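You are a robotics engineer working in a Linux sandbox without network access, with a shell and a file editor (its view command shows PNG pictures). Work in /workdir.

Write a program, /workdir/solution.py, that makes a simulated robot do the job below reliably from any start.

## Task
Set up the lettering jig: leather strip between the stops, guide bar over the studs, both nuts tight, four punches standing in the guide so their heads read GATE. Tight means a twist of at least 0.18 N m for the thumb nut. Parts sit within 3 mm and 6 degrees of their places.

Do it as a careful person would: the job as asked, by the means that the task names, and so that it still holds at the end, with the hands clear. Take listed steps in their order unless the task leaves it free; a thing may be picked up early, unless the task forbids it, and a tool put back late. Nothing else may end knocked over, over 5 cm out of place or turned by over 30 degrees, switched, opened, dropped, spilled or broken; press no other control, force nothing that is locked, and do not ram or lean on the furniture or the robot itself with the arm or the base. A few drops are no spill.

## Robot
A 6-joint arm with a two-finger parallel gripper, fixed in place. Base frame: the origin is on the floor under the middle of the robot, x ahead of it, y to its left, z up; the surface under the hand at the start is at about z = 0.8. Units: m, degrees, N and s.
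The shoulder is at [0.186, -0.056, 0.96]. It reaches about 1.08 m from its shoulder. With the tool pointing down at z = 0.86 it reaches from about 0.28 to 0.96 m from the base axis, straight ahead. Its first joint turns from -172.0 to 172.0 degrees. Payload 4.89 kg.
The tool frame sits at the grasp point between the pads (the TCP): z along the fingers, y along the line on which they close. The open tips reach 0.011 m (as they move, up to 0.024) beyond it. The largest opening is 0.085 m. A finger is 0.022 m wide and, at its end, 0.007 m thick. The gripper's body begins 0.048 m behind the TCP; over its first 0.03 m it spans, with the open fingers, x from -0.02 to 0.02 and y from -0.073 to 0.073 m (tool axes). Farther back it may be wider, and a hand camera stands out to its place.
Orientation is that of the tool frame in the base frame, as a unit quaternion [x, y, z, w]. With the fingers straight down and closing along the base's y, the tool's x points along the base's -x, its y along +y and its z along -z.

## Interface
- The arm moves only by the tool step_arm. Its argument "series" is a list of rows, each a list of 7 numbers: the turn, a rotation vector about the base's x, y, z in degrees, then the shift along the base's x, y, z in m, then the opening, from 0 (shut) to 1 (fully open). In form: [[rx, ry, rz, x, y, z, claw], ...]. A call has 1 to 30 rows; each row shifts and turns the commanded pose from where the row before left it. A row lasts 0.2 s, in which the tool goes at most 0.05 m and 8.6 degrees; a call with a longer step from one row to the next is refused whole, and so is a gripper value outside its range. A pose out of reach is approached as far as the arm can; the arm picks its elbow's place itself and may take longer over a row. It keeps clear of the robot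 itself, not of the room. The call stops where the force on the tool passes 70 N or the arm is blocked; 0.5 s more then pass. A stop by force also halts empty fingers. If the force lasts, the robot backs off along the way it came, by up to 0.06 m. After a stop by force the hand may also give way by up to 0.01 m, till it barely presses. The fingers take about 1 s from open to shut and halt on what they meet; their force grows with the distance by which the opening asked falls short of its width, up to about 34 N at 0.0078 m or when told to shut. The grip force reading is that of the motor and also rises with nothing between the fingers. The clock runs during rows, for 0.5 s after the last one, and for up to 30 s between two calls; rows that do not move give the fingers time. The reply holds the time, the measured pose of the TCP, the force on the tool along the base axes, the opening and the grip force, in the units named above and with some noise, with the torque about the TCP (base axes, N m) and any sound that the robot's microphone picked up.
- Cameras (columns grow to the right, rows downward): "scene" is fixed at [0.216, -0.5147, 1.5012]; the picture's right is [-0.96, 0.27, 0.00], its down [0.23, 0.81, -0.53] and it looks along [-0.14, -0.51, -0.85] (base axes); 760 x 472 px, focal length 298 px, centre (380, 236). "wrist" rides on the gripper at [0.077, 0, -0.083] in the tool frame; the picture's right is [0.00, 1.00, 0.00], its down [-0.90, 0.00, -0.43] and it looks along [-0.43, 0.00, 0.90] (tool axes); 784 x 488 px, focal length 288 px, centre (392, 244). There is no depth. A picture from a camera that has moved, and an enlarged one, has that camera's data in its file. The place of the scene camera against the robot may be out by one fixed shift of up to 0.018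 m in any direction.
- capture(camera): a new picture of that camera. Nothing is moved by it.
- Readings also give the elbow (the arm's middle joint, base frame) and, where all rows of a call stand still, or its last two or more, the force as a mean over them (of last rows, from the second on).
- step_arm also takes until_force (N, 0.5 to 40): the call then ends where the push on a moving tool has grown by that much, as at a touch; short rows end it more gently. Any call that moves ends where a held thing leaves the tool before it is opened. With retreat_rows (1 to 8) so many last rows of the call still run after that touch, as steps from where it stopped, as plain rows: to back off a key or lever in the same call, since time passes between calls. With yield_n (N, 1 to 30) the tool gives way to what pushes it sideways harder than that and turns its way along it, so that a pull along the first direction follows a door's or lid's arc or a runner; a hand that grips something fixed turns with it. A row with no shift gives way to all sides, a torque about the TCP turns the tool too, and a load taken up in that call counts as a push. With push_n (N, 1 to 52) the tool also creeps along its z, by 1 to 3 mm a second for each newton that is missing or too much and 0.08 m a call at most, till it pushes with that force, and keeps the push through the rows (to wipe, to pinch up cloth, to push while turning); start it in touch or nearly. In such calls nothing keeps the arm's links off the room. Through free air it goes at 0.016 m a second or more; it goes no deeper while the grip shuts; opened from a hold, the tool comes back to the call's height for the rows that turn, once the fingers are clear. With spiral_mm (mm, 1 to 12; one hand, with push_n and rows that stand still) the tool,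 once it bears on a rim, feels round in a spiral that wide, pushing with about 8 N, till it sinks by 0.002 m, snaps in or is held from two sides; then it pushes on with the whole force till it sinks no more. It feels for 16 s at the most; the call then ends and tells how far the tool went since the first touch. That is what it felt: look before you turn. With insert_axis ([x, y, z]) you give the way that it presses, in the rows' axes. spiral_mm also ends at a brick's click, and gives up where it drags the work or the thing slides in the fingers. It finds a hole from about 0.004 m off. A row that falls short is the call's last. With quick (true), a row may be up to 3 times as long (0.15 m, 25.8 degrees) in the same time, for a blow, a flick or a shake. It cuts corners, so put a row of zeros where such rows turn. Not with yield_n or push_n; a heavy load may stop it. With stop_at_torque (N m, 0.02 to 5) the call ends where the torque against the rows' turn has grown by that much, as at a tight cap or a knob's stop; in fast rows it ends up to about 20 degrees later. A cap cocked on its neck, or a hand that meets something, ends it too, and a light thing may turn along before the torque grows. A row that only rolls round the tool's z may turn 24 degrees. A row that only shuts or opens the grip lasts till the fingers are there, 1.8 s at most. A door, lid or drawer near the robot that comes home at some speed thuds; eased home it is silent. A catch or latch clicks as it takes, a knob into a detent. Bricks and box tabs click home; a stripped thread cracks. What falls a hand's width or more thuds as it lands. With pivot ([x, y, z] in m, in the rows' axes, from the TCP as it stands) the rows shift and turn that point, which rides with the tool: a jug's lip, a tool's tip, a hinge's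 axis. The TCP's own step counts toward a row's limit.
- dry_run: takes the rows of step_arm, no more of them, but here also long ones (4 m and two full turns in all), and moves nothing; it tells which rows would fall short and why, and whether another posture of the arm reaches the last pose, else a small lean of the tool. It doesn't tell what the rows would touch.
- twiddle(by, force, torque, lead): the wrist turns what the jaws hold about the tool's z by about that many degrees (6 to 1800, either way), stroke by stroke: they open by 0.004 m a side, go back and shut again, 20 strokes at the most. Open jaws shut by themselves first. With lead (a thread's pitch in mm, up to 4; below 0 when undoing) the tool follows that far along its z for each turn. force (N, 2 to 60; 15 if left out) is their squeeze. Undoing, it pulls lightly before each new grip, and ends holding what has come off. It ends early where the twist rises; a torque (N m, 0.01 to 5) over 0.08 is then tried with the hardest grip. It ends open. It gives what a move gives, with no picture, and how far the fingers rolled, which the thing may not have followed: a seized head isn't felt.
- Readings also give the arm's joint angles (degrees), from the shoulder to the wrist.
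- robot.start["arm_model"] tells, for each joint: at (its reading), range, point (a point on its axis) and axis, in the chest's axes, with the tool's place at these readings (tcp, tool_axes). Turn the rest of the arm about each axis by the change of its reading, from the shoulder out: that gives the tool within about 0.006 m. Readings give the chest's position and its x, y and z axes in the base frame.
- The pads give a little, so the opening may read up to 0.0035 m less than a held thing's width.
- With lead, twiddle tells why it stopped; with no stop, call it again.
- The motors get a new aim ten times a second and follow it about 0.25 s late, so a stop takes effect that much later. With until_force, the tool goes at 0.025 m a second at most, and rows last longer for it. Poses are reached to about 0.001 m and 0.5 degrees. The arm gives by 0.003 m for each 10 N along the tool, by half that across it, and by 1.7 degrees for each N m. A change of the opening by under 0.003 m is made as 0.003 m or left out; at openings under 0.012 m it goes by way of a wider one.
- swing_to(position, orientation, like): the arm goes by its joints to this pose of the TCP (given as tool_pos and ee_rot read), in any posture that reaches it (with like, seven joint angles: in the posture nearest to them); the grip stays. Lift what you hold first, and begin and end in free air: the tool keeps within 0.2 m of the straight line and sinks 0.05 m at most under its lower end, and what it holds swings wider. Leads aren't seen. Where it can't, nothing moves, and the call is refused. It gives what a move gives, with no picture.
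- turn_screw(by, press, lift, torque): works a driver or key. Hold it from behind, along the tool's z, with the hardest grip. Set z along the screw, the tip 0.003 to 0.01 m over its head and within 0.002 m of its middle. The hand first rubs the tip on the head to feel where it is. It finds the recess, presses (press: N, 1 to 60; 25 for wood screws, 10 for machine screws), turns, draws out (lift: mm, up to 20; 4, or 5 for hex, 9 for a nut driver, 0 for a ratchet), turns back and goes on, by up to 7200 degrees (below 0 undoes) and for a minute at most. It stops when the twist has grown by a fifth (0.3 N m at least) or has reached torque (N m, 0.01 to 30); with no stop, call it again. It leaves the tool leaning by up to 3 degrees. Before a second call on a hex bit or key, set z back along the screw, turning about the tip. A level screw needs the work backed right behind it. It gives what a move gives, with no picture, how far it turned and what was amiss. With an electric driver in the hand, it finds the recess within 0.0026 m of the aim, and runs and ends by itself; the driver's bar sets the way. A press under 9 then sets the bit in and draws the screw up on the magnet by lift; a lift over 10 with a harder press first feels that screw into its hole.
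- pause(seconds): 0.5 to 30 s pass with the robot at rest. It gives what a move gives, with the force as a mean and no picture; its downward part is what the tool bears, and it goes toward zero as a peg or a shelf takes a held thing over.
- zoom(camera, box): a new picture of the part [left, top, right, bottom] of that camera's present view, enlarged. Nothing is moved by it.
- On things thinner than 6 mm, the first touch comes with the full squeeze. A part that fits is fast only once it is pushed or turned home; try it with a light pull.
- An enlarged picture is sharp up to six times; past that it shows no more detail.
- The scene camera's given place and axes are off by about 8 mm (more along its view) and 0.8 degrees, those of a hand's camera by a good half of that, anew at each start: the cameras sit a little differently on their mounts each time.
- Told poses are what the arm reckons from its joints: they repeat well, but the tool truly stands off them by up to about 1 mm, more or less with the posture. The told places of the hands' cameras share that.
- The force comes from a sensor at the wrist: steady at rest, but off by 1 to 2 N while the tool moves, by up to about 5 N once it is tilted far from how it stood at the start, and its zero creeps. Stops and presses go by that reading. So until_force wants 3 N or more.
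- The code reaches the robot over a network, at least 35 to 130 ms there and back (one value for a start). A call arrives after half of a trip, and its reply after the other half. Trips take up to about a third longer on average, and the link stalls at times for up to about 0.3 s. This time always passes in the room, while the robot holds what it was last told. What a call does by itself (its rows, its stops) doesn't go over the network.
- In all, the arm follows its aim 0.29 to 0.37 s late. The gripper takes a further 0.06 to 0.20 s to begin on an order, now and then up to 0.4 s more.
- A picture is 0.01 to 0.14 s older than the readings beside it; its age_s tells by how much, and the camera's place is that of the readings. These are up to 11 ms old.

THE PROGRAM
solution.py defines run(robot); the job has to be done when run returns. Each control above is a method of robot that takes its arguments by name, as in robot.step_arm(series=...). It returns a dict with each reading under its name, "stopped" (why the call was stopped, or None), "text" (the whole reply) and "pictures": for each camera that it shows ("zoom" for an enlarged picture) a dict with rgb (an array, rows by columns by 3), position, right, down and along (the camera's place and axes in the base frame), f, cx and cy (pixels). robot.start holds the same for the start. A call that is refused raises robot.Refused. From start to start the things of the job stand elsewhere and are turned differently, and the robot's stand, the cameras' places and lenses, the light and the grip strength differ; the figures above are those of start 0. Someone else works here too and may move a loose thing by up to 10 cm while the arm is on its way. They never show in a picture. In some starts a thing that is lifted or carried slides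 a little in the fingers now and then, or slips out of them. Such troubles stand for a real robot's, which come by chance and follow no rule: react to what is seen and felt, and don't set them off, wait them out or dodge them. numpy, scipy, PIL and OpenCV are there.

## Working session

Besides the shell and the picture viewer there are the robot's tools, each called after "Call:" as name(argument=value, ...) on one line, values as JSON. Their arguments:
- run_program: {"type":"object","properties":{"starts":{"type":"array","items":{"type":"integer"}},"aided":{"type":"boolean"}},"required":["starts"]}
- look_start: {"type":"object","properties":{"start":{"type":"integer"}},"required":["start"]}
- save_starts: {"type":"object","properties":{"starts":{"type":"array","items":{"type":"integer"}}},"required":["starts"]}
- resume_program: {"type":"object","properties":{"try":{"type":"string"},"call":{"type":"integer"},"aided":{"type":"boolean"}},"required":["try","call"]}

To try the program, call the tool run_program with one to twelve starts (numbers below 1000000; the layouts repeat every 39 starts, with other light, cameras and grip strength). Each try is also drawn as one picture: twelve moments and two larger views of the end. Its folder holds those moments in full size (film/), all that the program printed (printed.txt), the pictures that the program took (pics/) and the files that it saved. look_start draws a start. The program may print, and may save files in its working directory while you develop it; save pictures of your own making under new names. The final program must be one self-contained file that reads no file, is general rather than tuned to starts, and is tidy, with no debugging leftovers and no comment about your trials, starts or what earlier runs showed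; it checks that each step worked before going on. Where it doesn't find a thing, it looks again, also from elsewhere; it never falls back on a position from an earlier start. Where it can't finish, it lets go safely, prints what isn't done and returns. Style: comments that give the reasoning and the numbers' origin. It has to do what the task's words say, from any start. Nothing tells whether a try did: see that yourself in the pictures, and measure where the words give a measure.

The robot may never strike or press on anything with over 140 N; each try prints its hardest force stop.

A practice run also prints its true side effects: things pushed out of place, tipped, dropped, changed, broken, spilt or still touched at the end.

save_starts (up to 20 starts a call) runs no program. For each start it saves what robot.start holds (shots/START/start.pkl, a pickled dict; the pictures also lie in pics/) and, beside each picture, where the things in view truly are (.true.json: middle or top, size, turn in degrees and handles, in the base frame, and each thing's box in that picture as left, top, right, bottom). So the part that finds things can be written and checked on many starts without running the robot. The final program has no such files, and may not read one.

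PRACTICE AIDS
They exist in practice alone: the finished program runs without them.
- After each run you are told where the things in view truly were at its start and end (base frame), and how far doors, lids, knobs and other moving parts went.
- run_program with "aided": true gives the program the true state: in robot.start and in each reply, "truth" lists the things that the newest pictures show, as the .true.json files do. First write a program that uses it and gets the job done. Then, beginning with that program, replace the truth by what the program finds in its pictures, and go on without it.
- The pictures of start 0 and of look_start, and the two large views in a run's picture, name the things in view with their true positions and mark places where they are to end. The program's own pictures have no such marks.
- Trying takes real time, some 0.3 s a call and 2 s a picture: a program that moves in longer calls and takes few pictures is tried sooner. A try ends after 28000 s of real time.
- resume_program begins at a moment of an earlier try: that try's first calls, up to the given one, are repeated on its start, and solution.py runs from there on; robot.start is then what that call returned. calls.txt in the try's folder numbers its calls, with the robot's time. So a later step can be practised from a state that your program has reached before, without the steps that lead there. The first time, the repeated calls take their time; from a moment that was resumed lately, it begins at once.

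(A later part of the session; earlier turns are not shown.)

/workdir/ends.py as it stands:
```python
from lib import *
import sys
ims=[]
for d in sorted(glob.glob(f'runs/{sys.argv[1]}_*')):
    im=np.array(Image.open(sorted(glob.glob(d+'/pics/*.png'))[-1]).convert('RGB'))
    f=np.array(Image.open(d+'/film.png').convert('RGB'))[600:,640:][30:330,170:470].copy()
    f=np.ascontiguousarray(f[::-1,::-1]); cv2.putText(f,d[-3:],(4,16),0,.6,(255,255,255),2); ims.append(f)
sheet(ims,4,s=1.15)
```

View /workdir/v/a.png

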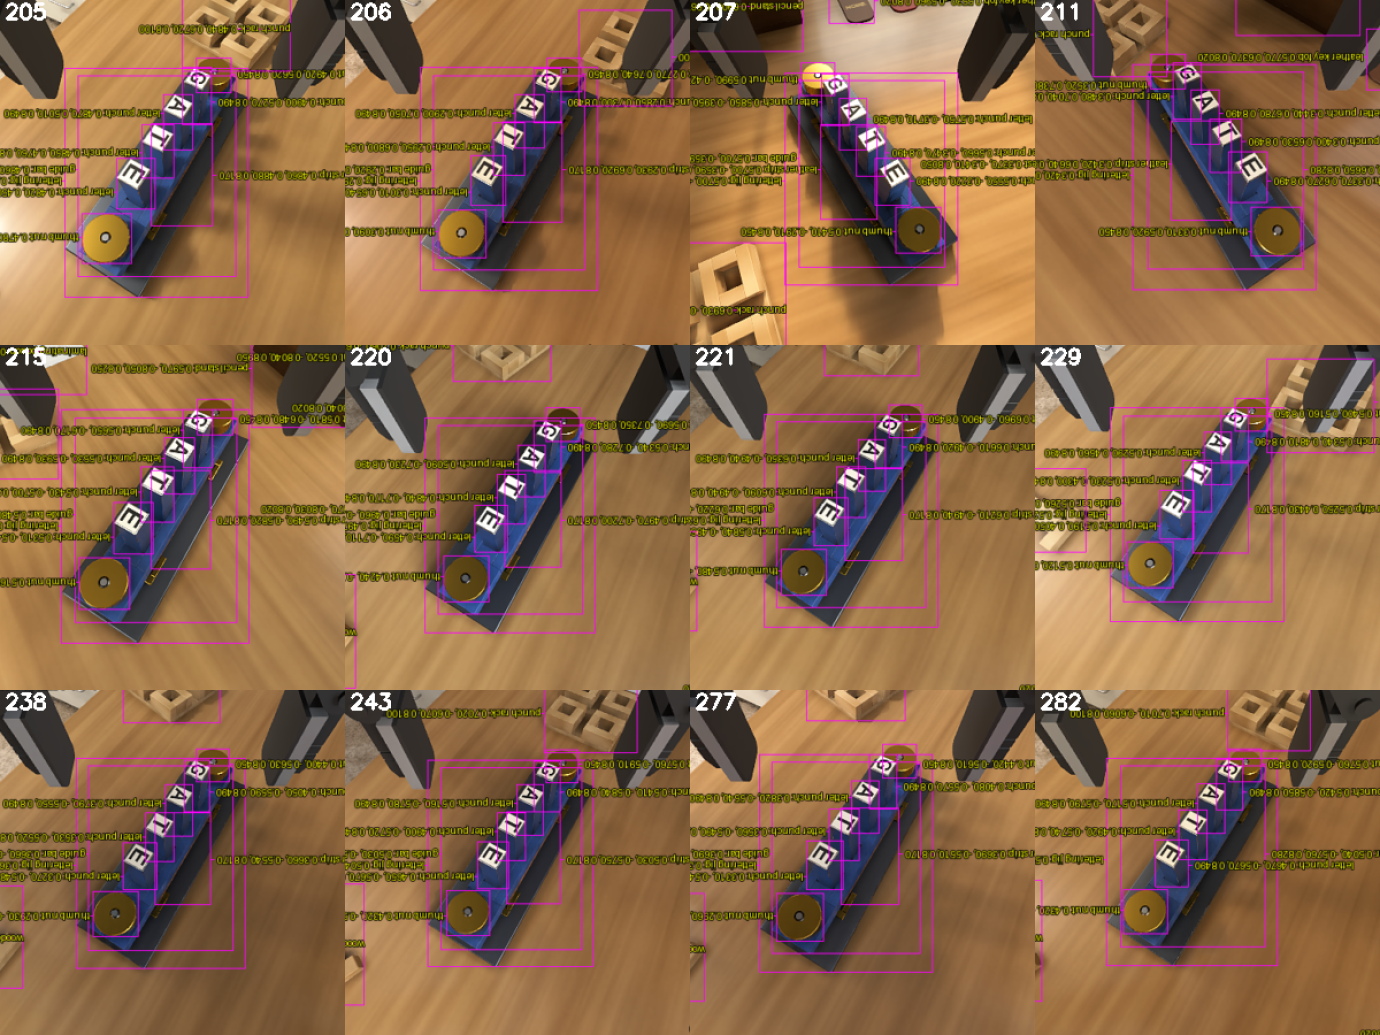

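Call:
run_program(starts=[208,209,210,212,213,214,216,217,218,219,222,223])

```text
start 208: the program ran to its end; ended at 931 s after 429 calls; force stops 0; side effects: none; picture: runs/058_start208/film.png
truly, at the start (base frame, m): lettering jig middle [0.545, -0.569, 0.826], turned 117.0 degrees; leather strip middle [0.356, -0.416, 0.812], turned -106.0 degrees; guide bar middle [0.578, -0.409, 0.809], turned 168.0 degrees; letter punch middle [0.667, -0.631, 0.835], turned -175.0 degrees; letter punch middle [0.663, -0.584, 0.835], turned -175.0 degrees; letter punch middle [0.714, -0.628, 0.835], turned -175.0 degrees; letter punch middle [0.711, -0.58, 0.835], turned -175.0 degrees; thumb nut middle [0.421, -0.427, 0.808], turned -4.0 degrees; thumb nut middle [0.356, -0.561, 0.808], turned 153.0 degrees; wooden rest middle [0.356, -0.416, 0.805], turned -106.0 degrees; badge blank middle [0.177, -0.64, 0.803], turned 171.0 degrees; badge blank middle [0.108, -0.628, 0.803], turned 171.0 degrees; badge blank middle [0.246, -0.651, 0.803], turned 171.0 degrees; booklet middle [-0.013, -0.629, 0.802], turned 171.0 degrees; leather key fob middle [0.309, -0.763, 0.802], turned 171.0 degrees
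truly, at the end (base frame, m): lettering jig middle [0.545, -0.569, 0.826], turned 116.0 degrees; leather strip middle [0.544, -0.569, 0.817], turned -64.0 degrees; guide bar middle [0.545, -0.569, 0.828], turned 116.0 degrees; letter punch middle [0.562, -0.605, 0.849], turned 116.0 degrees; letter punch middle [0.55, -0.581, 0.849], turned 116.0 degrees; letter punch middle [0.539, -0.558, 0.849], turned 116.0 degrees; letter punch middle [0.528, -0.535, 0.849], turned 116.0 degrees; thumb nut middle [0.578, -0.635, 0.845], turned -55.0 degrees; thumb nut middle [0.512, -0.503, 0.845], turned 124.0 degrees; punch rack middle [0.689, -0.605, 0.81], turned -175.0 degrees; pencil middle [0.521, -0.798, 0.895], turned -9.0 degrees; pencil middle [0.565, -0.805, 0.895], turned -9.0 degrees; pencil middle [0.61, -0.813, 0.895], turned -9.0 degrees; wooden rest middle [0.356, -0.416, 0.805], turned -106.0 degrees; pencil stand middle [0.565, -0.805, 0.825], turned 171.0 degrees; leather key fob middle [0.427, -0.783, 0.802], turned 171.0 degrees
truly, parts that move: laminator power switch slides from 0 (shut) to 14 (open) mm: 0 at the start, 0 to 0 on the way, 0 at the end
trouble: the fingers closed to 0 mm

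start 209: the program ran to its end; ended at 1108 s after 507 calls; force stops 0; side effects: none; picture: runs/058_start209/film.png
truly, at the start (base frame, m): lettering jig middle [0.654, -0.52, 0.826], turned -170.0 degrees; leather strip middle [0.44, -0.542, 0.812], turned -70.0 degrees; guide bar middle [0.622, -0.39, 0.809], turned -154.0 degrees; letter punch middle [0.812, -0.463, 0.835], turned -137.0 degrees; letter punch middle [0.779, -0.427, 0.835], turned -137.0 degrees; letter punch middle [0.847, -0.43, 0.835], turned -137.0 degrees; letter punch middle [0.814, -0.395, 0.835], turned -137.0 degrees; thumb nut middle [0.663, -0.633, 0.808], turned 43.0 degrees; thumb nut middle [0.495, -0.626, 0.808], turned 42.0 degrees
truly, at the end (base frame, m): lettering jig middle [0.654, -0.52, 0.826], turned -170.0 degrees; leather strip middle [0.653, -0.52, 0.817], turned 10.0 degrees; guide bar middle [0.654, -0.521, 0.828], turned -170.0 degrees; letter punch middle [0.692, -0.514, 0.849], turned -170.0 degrees; letter punch middle [0.667, -0.518, 0.849], turned -170.0 degrees; letter punch middle [0.641, -0.522, 0.849], turned -170.0 degrees; letter punch middle [0.615, -0.527, 0.849], turned -170.0 degrees; thumb nut middle [0.726, -0.507, 0.845], turned 2.0 degrees; thumb nut middle [0.581, -0.533, 0.845], turned 24.0 degrees; punch rack middle [0.813, -0.428, 0.81], turned -137.0 degrees; pencil middle [0.75, -0.742, 0.895], turned 10.0 degrees; wooden rest middle [0.44, -0.542, 0.805], turned -70.0 degrees; pencil middle [0.794, -0.734, 0.895], turned 10.0 degrees; leather key fob middle [0.656, -0.759, 0.802], turned -170.0 degrees; pencil middle [0.838, -0.726, 0.895], turned 10.0 degrees; pencil stand middle [0.794, -0.734, 0.825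], turned -170.0 degrees
trouble: the fingers closed to 0 mm

start 210: the program ran to its end; ended at 938 s after 407 calls; force stops 0; side effects: none; picture: runs/058_start210/film.png
truly, at the start (base frame, m): lettering jig middle [0.529, -0.53, 0.826], turned 177.0 degrees; leather strip middle [0.308, -0.464, 0.812], turned 5.0 degrees; guide bar middle [0.607, -0.4, 0.809], turned 156.0 degrees; letter punch middle [0.688, -0.58, 0.835], turned -178.0 degrees; letter punch middle [0.687, -0.532, 0.835], turned -178.0 degrees; letter punch middle [0.736, -0.578, 0.835], turned -178.0 degrees; letter punch middle [0.735, -0.53, 0.835], turned -178.0 degrees; thumb nut middle [0.355, -0.538, 0.808], turned 12.0 degrees; thumb nut middle [0.428, -0.644, 0.808], turned -8.0 degrees; wooden rest middle [0.305, -0.445, 0.805], turned -80.0 degrees; badge blank middle [0.213, -0.651, 0.803], turned 177.0 degrees; badge blank middle [0.283, -0.654, 0.803], turned 177.0 degrees; badge blank middle [0.143, -0.648, 0.803], turned 177.0 degrees; booklet middle [0.022, -0.662, 0.802], turned 177.0 degrees
truly, at the end (base frame, m): lettering jig middle [0.529, -0.529, 0.826], turned 177.0 degrees; leather strip middle [0.529, -0.529, 0.817], turned -3.0 degrees; guide bar middle [0.529, -0.53, 0.828], turned 177.0 degrees; letter punch middle [0.568, -0.532, 0.849], turned 177.0 degrees; letter punch middle [0.542, -0.531, 0.849], turned 177.0 degrees; letter punch middle [0.516, -0.529, 0.849], turned 177.0 degrees; letter punch middle [0.49, -0.528, 0.849], turned 177.0 degrees; thumb nut middle [0.603, -0.533, 0.845], turned -20.0 degrees; thumb nut middle [0.455, -0.526, 0.845], turned -31.0 degrees; punch rack middle [0.712, -0.555, 0.81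], turned -178.0 degrees; pencil middle [0.573, -0.767, 0.895], turned -3.0 degrees; pencil middle [0.618, -0.769, 0.895], turned -3.0 degrees; wooden rest middle [0.305, -0.445, 0.805], turned -80.0 degrees; leather key fob middle [0.478, -0.763, 0.802], turned 177.0 degrees; pencil middle [0.663, -0.771, 0.895], turned -3.0 degrees; pencil stand middle [0.618, -0.769, 0.825], turned 177.0 degrees
truly, parts that move: laminator power switch slides from 0 (shut) to 14 (open) mm: 0 at the start, 0 to 0 on the way, 0 at the end

start 212: the program ran to its end; ended at 941 s after 427 calls; force stops 0; side effects: none; picture: runs/058_start212/film.png
truly, at the start (base frame, m): lettering jig middle [0.321, 0.648, 0.826], turned -126.0 degrees; leather strip middle [0.235, 0.392, 0.812], turned -11.0 degrees; guide bar middle [0.171, 0.601, 0.809], turned -77.0 degrees; letter punch middle [0.187, 0.769, 0.835], turned -80.0 degrees; letter punch middle [0.14, 0.761, 0.835], turned -80.0 degrees; letter punch middle [0.179, 0.817, 0.835], turned -80.0 degrees; thumb nut middle [0.404, 0.513, 0.808], turned 101.0 degrees; thumb nut middle [0.413, 0.416, 0.808], turned -74.0 degrees; badge blank middle [0.53, 0.284, 0.803], turned -76.0 degrees; badge blank middle [0.514, 0.352, 0.803], turned -76.0 degrees; booklet middle [0.578, 0.172, 0.802], turned -76.0 degrees; badge blank middle [0.497, 0.42, 0.803], turned -76.0 degrees; booklet middle [0.607, 0.051, 0.802], turned -76.0 degrees; leather key fob middle [0.575, 0.522, 0.802], turned -76.0 degrees; badge press lever middle [0.871, 0.411, 1.073], turned to -0.0 degrees (shut 0.0, open 75.0); badge press ram middle [0.827, 0.438, 0.907], slid to -0.0 (shut 0.0, open 0.041)
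truly, at the end (base frame, m): lettering jig middle [0.321, 0.648, 0.826], turned -126.0 degrees; leather strip middle [0.321, 0.649, 0.817], turned 55.0 degrees; guide bar middle [0.322, 0.648, 0.828], turned -126.0 degrees; letter punch middle [0.344, 0.68, 0.849], turned -126.0 degrees; letter punch middle [0.329, 0.659, 0.849], turned -125.0 degrees; letter punch middle [0.314, 0.638, 0.849], turned -125.0 degrees; letter punch middle [0.3, 0.617, 0.849], turned -126.0 degrees; thumb nut middle [0.278, 0.588, 0.845], turned 62.0 degrees; thumb nut middle [0.364, 0.709, 0.845], turned -108.0 degrees; pencil middle [0.525, 0.731, 0.895], turned 104.0 degrees; punch rack middle [0.159, 0.789, 0.81], turned -80.0 degrees; pencil middle [0.514, 0.774, 0.895], turned 104.0 degrees; pencil middle [0.504, 0.818, 0.895], turned 104.0 degrees; pencil stand middle [0.514, 0.774, 0.825], turned -76.0 degrees; leather key fob middle [0.547, 0.638, 0.802], turned -76.0 degrees; wooden rest middle [0.235, 0.392, 0.805], turned -11.0 degrees
truly, parts that move: badge press lever turns from 0 (shut) to 75 (open) degrees: -0 at the start, -0 to -0 on the way, -0 at the end; badge press ram slides from 0 (shut) to 41 (open) mm: -0 at the start, -0 to -0 on the way, -0 at the end

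start 213: the program ran to its end; ended at 950 s after 422 calls; force stops 0; side effects: none; picture: runs/058_start213/film.png
truly, at the start (base frame, m): lettering jig middle [0.645, -0.482, 0.826], turned -176.0 degrees; leather strip middle [0.44, -0.387, 0.812], turned -103.0 degrees; guide bar middle [0.674, -0.387, 0.809], turned -8.0 degrees; letter punch middle [0.817, -0.38, 0.835], turned 172.0 degrees; letter punch middle [0.824, -0.332, 0.835], turned 172.0 degrees; letter punch middle [0.865, -0.386, 0.835], turned 172.0 degrees; letter punch middle [0.871, -0.339, 0.835], turned 172.0 degrees; thumb nut middle [0.54, -0.366, 0.808], turned 11.0 degrees; thumb nut middle [0.421, -0.545, 0.808], turned 166.0 degrees; wooden rest middle [0.44, -0.387, 0.805], turned -103.0 degrees; punch rack middle [0.844, -0.359, 0.81], turned 172.0 degrees
truly, at the end (base frame, m): lettering jig middle [0.645, -0.482, 0.826], turned -176.0 degrees; leather strip middle [0.645, -0.482, 0.817], turned 3.0 degrees; guide bar middle [0.645, -0.482, 0.828], turned 3.0 degrees; letter punch middle [0.684, -0.479, 0.849], turned -177.0 degrees; letter punch middle [0.658, -0.481, 0.849], turned -176.0 degrees; letter punch middle [0.632, -0.482, 0.849], turned -177.0 degrees; letter punch middle [0.605, -0.484, 0.849], turned -177.0 degrees; thumb nut middle [0.719, -0.477, 0.845], turned -50.0 degrees; thumb nut middle [0.571, -0.487, 0.845], turned 154.0 degrees; pencil middle [0.715, -0.713, 0.895], turned 4.0 degrees; wooden rest middle [0.44, -0.387, 0.805], turned -103.0 degrees; pencil middle [0.76, -0.71, 0.895], turned 4.0 degrees; leather key fob middle [0.621, -0.719, 0.802], turned -176.0 degrees; pencil middle [0.805, -0.707, 0.895], turned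 4.0 degrees; pencil stand middle [0.76, -0.71, 0.825], turned -176.0 degrees; leather key fob middle [0.561, -0.723, 0.802], turned -176.0 degrees

start 214: the program ran to its end; ended at 984 s after 405 calls; force stops 0; side effects: none; picture: runs/058_start214/film.png
truly, at the start (base frame, m): lettering jig middle [0.385, -0.693, 0.826], turned 168.0 degrees; leather strip middle [0.229, -0.68, 0.812], turned -69.0 degrees; guide bar middle [0.393, -0.551, 0.809], turned 135.0 degrees; letter punch middle [0.549, -0.62, 0.835], turned 151.0 degrees; letter punch middle [0.572, -0.578, 0.835], turned 151.0 degrees; letter punch middle [0.591, -0.644, 0.835], turned 151.0 degrees; letter punch middle [0.614, -0.602, 0.835], turned 151.0 degrees; thumb nut middle [0.34, -0.774, 0.808], turned 25.0 degrees; thumb nut middle [0.125, -0.702, 0.808], turned -13.0 degrees; punch rack middle [0.581, -0.611, 0.81], turned 151.0 degrees
truly, at the end (base frame, m): lettering jig middle [0.386, -0.693, 0.826], turned 168.0 degrees; leather strip middle [0.386, -0.693, 0.817], turned -12.0 degrees; guide bar middle [0.386, -0.694, 0.828], turned 168.0 degrees; letter punch middle [0.424, -0.702, 0.849], turned 168.0 degrees; letter punch middle [0.399, -0.696, 0.849], turned 168.0 degrees; letter punch middle [0.373, -0.69, 0.849], turned 168.0 degrees; letter punch middle [0.347, -0.686, 0.849], turned 168.0 degrees; thumb nut middle [0.458, -0.708, 0.845], turned -13.0 degrees; thumb nut middle [0.313, -0.678, 0.845], turned -49.0 degrees; wooden rest middle [0.229, -0.68, 0.805], turned -69.0 degrees; pencil middle [0.391, -0.934, 0.895], turned -12.0 degrees; pencil middle [0.435, -0.944, 0.895], turned -12.0 degrees; punch rack middle [0.581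, -0.611, 0.81], turned 151.0 degrees; leather key fob middle [0.298, -0.915, 0.802], turned 168.0 degrees; pencil middle [0.479, -0.953, 0.895], turned -12.0 degrees; pencil stand middle [0.435, -0.944, 0.825], turned 168.0 degrees

start 216: the program ran to its end; ended at 1421 s after 656 calls; force stops 0; side effects: none; picture: runs/058_start216/film.png
truly, at the start (base frame, m): lettering jig middle [0.396, -0.657, 0.826], turned 170.0 degrees; leather strip middle [0.243, -0.644, 0.812], turned -125.0 degrees; guide bar middle [0.412, -0.544, 0.809], turned 14.0 degrees; letter punch middle [0.547, -0.721, 0.835], turned 158.0 degrees; letter punch middle [0.564, -0.676, 0.835], turned 158.0 degrees; letter punch middle [0.591, -0.739, 0.835], turned 158.0 degrees; letter punch middle [0.609, -0.694, 0.835], turned 158.0 degrees; thumb nut middle [0.292, -0.753, 0.808], turned -3.0 degrees; thumb nut middle [0.229, -0.735, 0.808], turned -11.0 degrees
truly, at the end (base frame, m): lettering jig middle [0.396, -0.657, 0.826], turned 170.0 degrees; leather strip middle [0.396, -0.656, 0.817], turned -10.0 degrees; guide bar middle [0.396, -0.657, 0.828], turned -10.0 degrees; letter punch middle [0.434, -0.663, 0.849], turned 170.0 degrees; letter punch middle [0.409, -0.659, 0.849], turned 170.0 degrees; letter punch middle [0.383, -0.654, 0.849], turned 170.0 degrees; letter punch middle [0.358, -0.65, 0.849], turned 170.0 degrees; thumb nut middle [0.469, -0.669, 0.845], turned -124.0 degrees; thumb nut middle [0.324, -0.644, 0.845], turned -6.0 degrees; wooden rest middle [0.245, -0.626, 0.805], turned -118.0 degrees; pencil middle [0.41, -0.898, 0.895], turned -10.0 degrees; punch rack middle [0.578, -0.707, 0.81], turned 158.0 degrees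; pencil middle [0.454, -0.906, 0.895], turned -10.0 degrees; leather key fob middle [0.316, -0.882, 0.802], turned 170.0 degrees; pencil middle [0.499, -0.914, 0.895], turned -10.0 degrees; pencil stand middle [0.454, -0.906, 0.825], turned 170.0 degrees
trouble: a part slipped out of the fingers
trouble: a part slipped out of the fingers

start 217: the program ran to its end; ended at 1056 s after 470 calls; force stops 0; side effects: none; picture: runs/058_start217/film.png
truly, at the start (base frame, m): lettering jig middle [0.582, -0.629, 0.826], turned 175.0 degrees; leather strip middle [0.438, -0.603, 0.812], turned -91.0 degrees; guide bar middle [0.579, -0.507, 0.809], turned 169.0 degrees; letter punch middle [0.737, -0.564, 0.835], turned 144.0 degrees; letter punch middle [0.765, -0.526, 0.835], turned 144.0 degrees; letter punch middle [0.776, -0.593, 0.835], turned 144.0 degrees; letter punch middle [0.804, -0.554, 0.835], turned 144.0 degrees; thumb nut middle [0.439, -0.737, 0.808], turned 122.0 degrees; thumb nut middle [0.354, -0.512, 0.808], turned 15.0 degrees; booklet middle [0.07, -0.736, 0.802], turned 175.0 degrees; booklet middle [-0.055, -0.724, 0.802], turned 175.0 degrees; badge blank middle [0.191, -0.727, 0.803], turned 175.0 degrees; badge blank middle [0.261, -0.734, 0.803], turned 175.0 degrees
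truly, at the end (base frame, m): lettering jig middle [0.582, -0.628, 0.826], turned 174.0 degrees; leather strip middle [0.582, -0.628, 0.817], turned -6.0 degrees; guide bar middle [0.582, -0.628, 0.828], turned 174.0 degrees; letter punch middle [0.621, -0.632, 0.849], turned 174.0 degrees; letter punch middle [0.596, -0.629, 0.849], turned 174.0 degrees; letter punch middle [0.57, -0.627, 0.849], turned 174.0 degrees; letter punch middle [0.544, -0.624, 0.849], turned 174.0 degrees; thumb nut middle [0.508, -0.621, 0.845], turned 145.0 degrees; thumb nut middle [0.656, -0.635, 0.845], turned -24.0 degrees; wooden rest middle [0.438, -0.603, 0.805], turned -91.0 degrees; pencil middle [0.615, -0.868, 0.895], turned -5.0 degrees; punch rack middle [0.771, -0.559, 0.81], turned 144.0 degrees; pencil middle [0.66, -0.872, 0.895], turned -5.0 degrees; leather key fob middle [0.52, -0.859, 0.802], turned 175.0 degrees; pencil middle [0.704, -0.876, 0.895], turned -5.0 degrees; pencil stand middle [0.66, -0.872, 0.825], turned 175.0 degrees
trouble: a part slipped out of the fingers

start 218: the program ran to its end; ended at 1019 s after 441 calls; force stops 0; side effects: none; picture: runs/058_start218/film.png
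truly, at the start (base frame, m): lettering jig middle [0.665, -0.316, 0.826], turned -166.0 degrees; leather strip middle [0.446, -0.277, 0.812], turned -36.0 degrees; guide bar middle [0.679, -0.211, 0.809], turned 2.0 degrees; letter punch middle [0.864, -0.339, 0.835], turned -145.0 degrees; letter punch middle [0.836, -0.3, 0.835], turned -145.0 degrees; letter punch middle [0.903, -0.311, 0.835], turned -145.0 degrees; letter punch middle [0.876, -0.272, 0.835], turned -145.0 degrees; thumb nut middle [0.639, -0.401, 0.808], turned 32.0 degrees; thumb nut middle [0.582, -0.422, 0.808], turned 135.0 degrees; wooden rest middle [0.431, -0.288, 0.805], turned -50.0 degrees; badge blank middle [0.464, -0.503, 0.803], turned -166.0 degrees; badge blank middle [0.396, -0.52, 0.803], turned -166.0 degrees; badge blank middle [0.328, -0.536, 0.803], turned -166.0 degrees; leather key fob middle [0.565, -0.582, 0.802], turned -166.0 degrees; leather key fob middle [0.624, -0.567, 0.802], turned -166.0 degrees; pencil middle [0.774, -0.531, 0.895], turned 14.0 degrees
truly, at the end (base frame, m): lettering jig middle [0.665, -0.315, 0.826], turned -166.0 degrees; leather strip middle [0.665, -0.315, 0.817], turned 13.0 degrees; guide bar middle [0.666, -0.315, 0.828], turned 13.0 degrees; letter punch middle [0.703, -0.306, 0.849], turned -167.0 degrees; letter punch middle [0.678, -0.312, 0.849], turned -167.0 degrees; letter punch middle [0.653, -0.318, 0.849], turned -167.0 degrees; letter punch middle [0.627, -0.324, 0.849], turned -167.0 degrees; thumb nut middle [0.593, -0.332, 0.845], turned -8.0 degrees; thumb nut middle [0.737, -0.297, 0.845], turned 91.0 degrees; pencil middle [0.774, -0.531, 0.895], turned 14.0 degrees; punch rack middle [0.87, -0.306, 0.81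], turned -145.0 degrees; pencil middle [0.818, -0.52, 0.895], turned 14.0 degrees; wooden rest middle [0.432, -0.287, 0.805], turned -50.0 degrees; leather key fob middle [0.682, -0.553, 0.802], turned -166.0 degrees; pencil middle [0.862, -0.51, 0.895], turned 14.0 degrees; pencil stand middle [0.818, -0.52, 0.825], turned -166.0 degrees
truly, parts that move: laminator power switch slides from 0 (shut) to 14 (open) mm: 0 at the start, 0 to 0 on the way, 0 at the end

start 219: the program ran to its end; ended at 974 s after 408 calls; force stops 0; side effects: none; picture: runs/058_start219/film.png
truly, at the start (base frame, m): lettering jig middle [0.349, -0.601, 0.826], turned 168.0 degrees; leather strip middle [0.256, -0.465, 0.812], turned -78.0 degrees; guide bar middle [0.417, -0.489, 0.809], turned 137.0 degrees; letter punch middle [0.536, -0.538, 0.835], turned 153.0 degrees; letter punch middle [0.558, -0.495, 0.835], turned 153.0 degrees; letter punch middle [0.579, -0.56, 0.835], turned 153.0 degrees; letter punch middle [0.601, -0.517, 0.835], turned 153.0 degrees; thumb nut middle [0.208, -0.559, 0.808], turned 5.0 degrees; thumb nut middle [0.153, -0.491, 0.808], turned 88.0 degrees; wooden rest middle [0.256, -0.465, 0.805], turned -78.0 degrees; badge blank middle [0.107, -0.685, 0.803], turned 169.0 degrees; badge blank middle [0.038, -0.672, 0.803], turned 169.0 degrees; badge blank middle [-0.031, -0.659, 0.803], turned 169.0 degrees; leather key fob middle [0.167, -0.798, 0.802], turned 169.0 degrees
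truly, at the end (base frame, m): lettering jig middle [0.35, -0.601, 0.826], turned 168.0 degrees; leather strip middle [0.35, -0.601, 0.817], turned -12.0 degrees; guide bar middle [0.349, -0.601, 0.828], turned 168.0 degrees; letter punch middle [0.388, -0.609, 0.849], turned 168.0 degrees; letter punch middle [0.362, -0.604, 0.849], turned 168.0 degrees; letter punch middle [0.336, -0.599, 0.849], turned 168.0 degrees; letter punch middle [0.311, -0.594, 0.849], turned 168.0 degrees; thumb nut middle [0.277, -0.586, 0.845], turned -26.0 degrees; thumb nut middle [0.422, -0.616, 0.845], turned 52.0 degrees; wooden rest middle [0.256, -0.465, 0.805], turned -78.0 degrees; pencil middle [0.378, -0.838, 0.895], turned -11.0 degrees; pencil middle [0.423, -0.846, 0.895], turned -11.0 degrees; leather key fob middle [0.285, -0.82, 0.802], turned 169.0 degrees; leather key fob middle [0.226, -0.809, 0.802], turned 169.0 degrees; badge blank middle [0.107, -0.685, 0.803], turned 169.0 degrees; pencil stand middle [0.423, -0.846, 0.825], turned 169.0 degrees

start 222: the program ran to its end; ended at 996 s after 416 calls; force stops 0; side effects: none; picture: runs/058_start222/film.png
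truly, at the start (base frame, m): lettering jig middle [0.582, -0.516, 0.826], turned -173.0 degrees; leather strip middle [0.344, -0.566, 0.812], turned -68.0 degrees; guide bar middle [0.604, -0.393, 0.809], turned 146.0 degrees; letter punch middle [0.747, -0.406, 0.835], turned -171.0 degrees; letter punch middle [0.739, -0.359, 0.835], turned -171.0 degrees; letter punch middle [0.794, -0.399, 0.835], turned -171.0 degrees; letter punch middle [0.787, -0.351, 0.835], turned -171.0 degrees; thumb nut middle [0.411, -0.522, 0.808], turned -27.0 degrees; thumb nut middle [0.462, -0.661, 0.808], turned 30.0 degrees
truly, at the end (base frame, m): lettering jig middle [0.582, -0.515, 0.826], turned -173.0 degrees; leather strip middle [0.582, -0.515, 0.817], turned 7.0 degrees; guide bar middle [0.582, -0.516, 0.828], turned -173.0 degrees; letter punch middle [0.621, -0.511, 0.849], turned -173.0 degrees; letter punch middle [0.595, -0.514, 0.849], turned -173.0 degrees; letter punch middle [0.569, -0.518, 0.849], turned -173.0 degrees; letter punch middle [0.544, -0.52, 0.849], turned -173.0 degrees; thumb nut middle [0.509, -0.524, 0.845], turned -45.0 degrees; thumb nut middle [0.656, -0.506, 0.845], turned 11.0 degrees; pencil middle [0.712, -0.736, 0.895], turned 7.0 degrees; leather key fob middle [0.573, -0.754, 0.802], turned -173.0 degrees; pencil stand middle [0.712, -0.736, 0.825], turned -173.0 degrees; punch rack middle [0.767, -0.379, 0.81], turned -171.0 degrees; pencil middle [0.756, -0.73, 0.895], turned 7.0 degrees; badge blank middle [0.292, -0.689, 0.803], turned -173.0 degrees; laminating pouch middle [0.896, -0.45, 0.8], turned -173.0 degrees

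start 223: the program ran to its end; ended at 943 s after 408 calls; force stops 0; side effects: none; picture: runs/058_start223/film.png
truly, at the start (base frame, m): lettering jig middle [0.763, -0.427, 0.826], turned -165.0 degrees; leather strip middle [0.567, -0.347, 0.812], turned -52.0 degrees; guide bar middle [0.7, -0.298, 0.809], turned -146.0 degrees; letter punch middle [0.883, -0.301, 0.835], turned -179.0 degrees; letter punch middle [0.883, -0.253, 0.835], turned -179.0 degrees; letter punch middle [0.931, -0.301, 0.835], turned -179.0 degrees; letter punch middle [0.931, -0.253, 0.835], turned -179.0 degrees; thumb nut middle [0.664, -0.596, 0.808], turned -22.0 degrees; thumb nut middle [0.554, -0.47, 0.808], turned 8.0 degrees; wooden rest middle [0.567, -0.347, 0.805], turned -52.0 degrees
truly, at the end (base frame, m): lettering jig middle [0.763, -0.426, 0.826], turned -165.0 degrees; leather strip middle [0.762, -0.426, 0.817], turned 15.0 degrees; guide bar middle [0.764, -0.427, 0.828], turned -165.0 degrees; letter punch middle [0.801, -0.417, 0.849], turned -165.0 degrees; letter punch middle [0.776, -0.424, 0.849], turned -165.0 degrees; letter punch middle [0.751, -0.43, 0.849], turned -165.0 degrees; letter punch middle [0.726, -0.437, 0.849], turned -165.0 degrees; thumb nut middle [0.835, -0.407, 0.845], turned -55.0 degrees; thumb nut middle [0.692, -0.445, 0.845], turned -20.0 degrees; pencil middle [0.877, -0.64, 0.895], turned 15.0 degrees; wooden rest middle [0.567, -0.347, 0.805], turned -52.0 degrees; pencil middle [0.92, -0.628, 0.895], turned 15.0 degrees; punch rack middle [0.907, -0.277, 0.81], turned -180.0 degrees; leather key fob middle [0.785, -0.664, 0.802], turned -165.0 degrees; pencil middle [0.964, -0.617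, 0.895], turned 15.0 degrees; pencil stand middle [0.92, -0.628, 0.825], turned -165.0 degrees
```

```bash
cd /workdir && cmp solution.py final_d.py && cmp solution.py runs/058_start208/solution.py && echo same; python3 ends.py 058 && echo drawn; echo "not done:" $(grep -l "not done" runs/05[78]_*/printed.txt); cat runs/05[78]_*/printed.txt | sort | uniq -c; echo "tries with slips:" $(grep -l slipped runs/05[78]_*/printed.txt | wc -l); grep -nE 'truth|open\(|pickle|DEV' solution.py
```

```text
same
drawn
not done:
     11 trouble: a part slipped out of the fingers
      3 trouble: the fingers closed to 0 mm
      2 trouble: the fingers met something on the way down
tries with slips: 7
```

View /workdir/v/a.png

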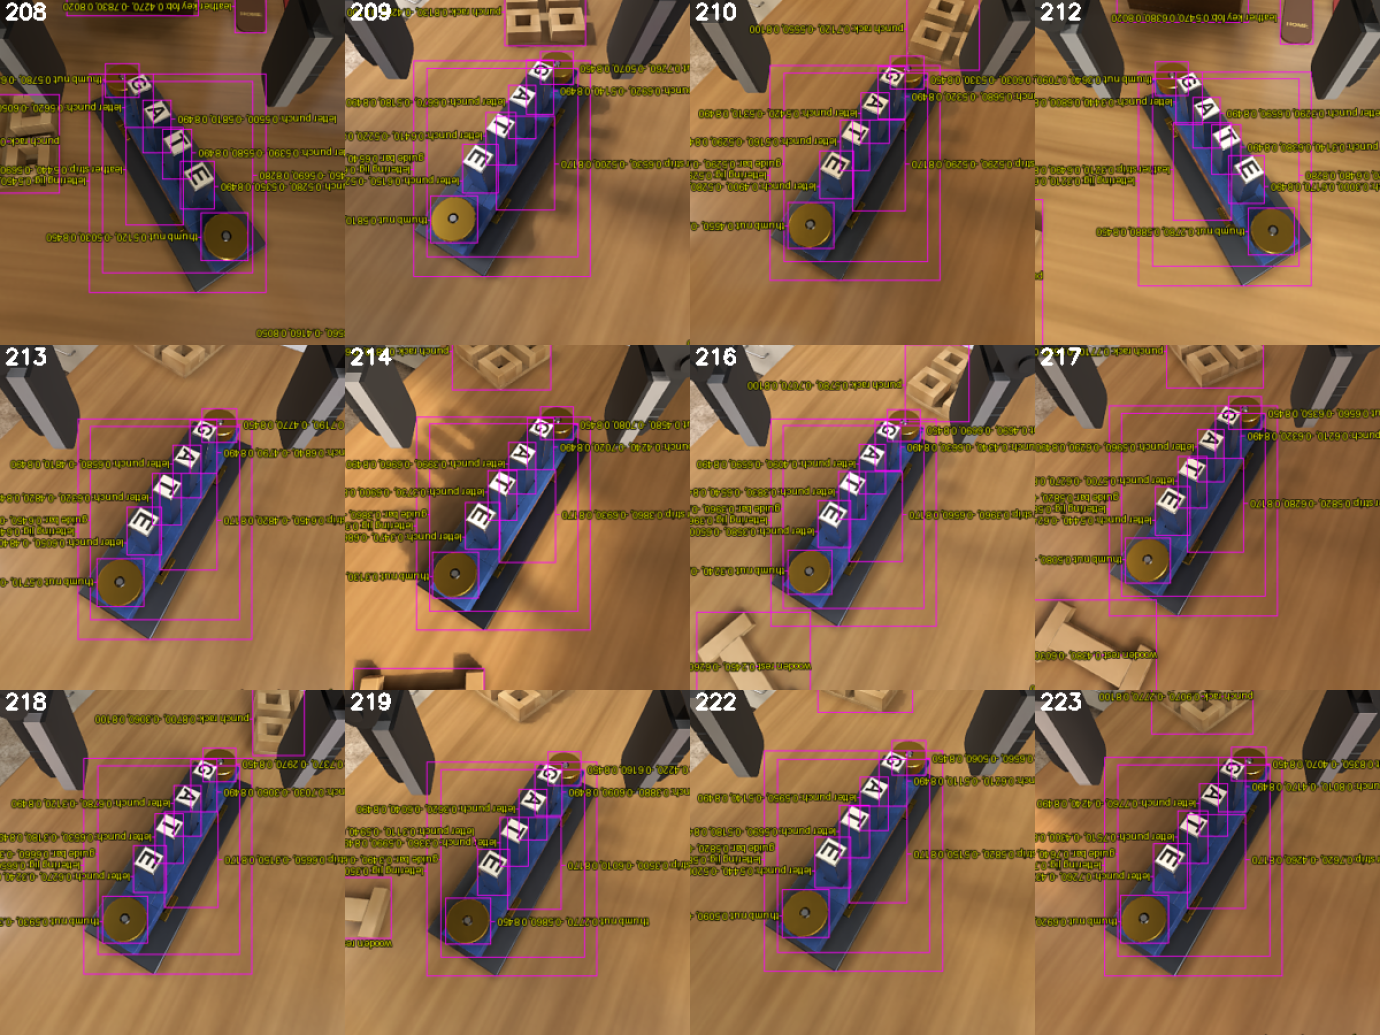

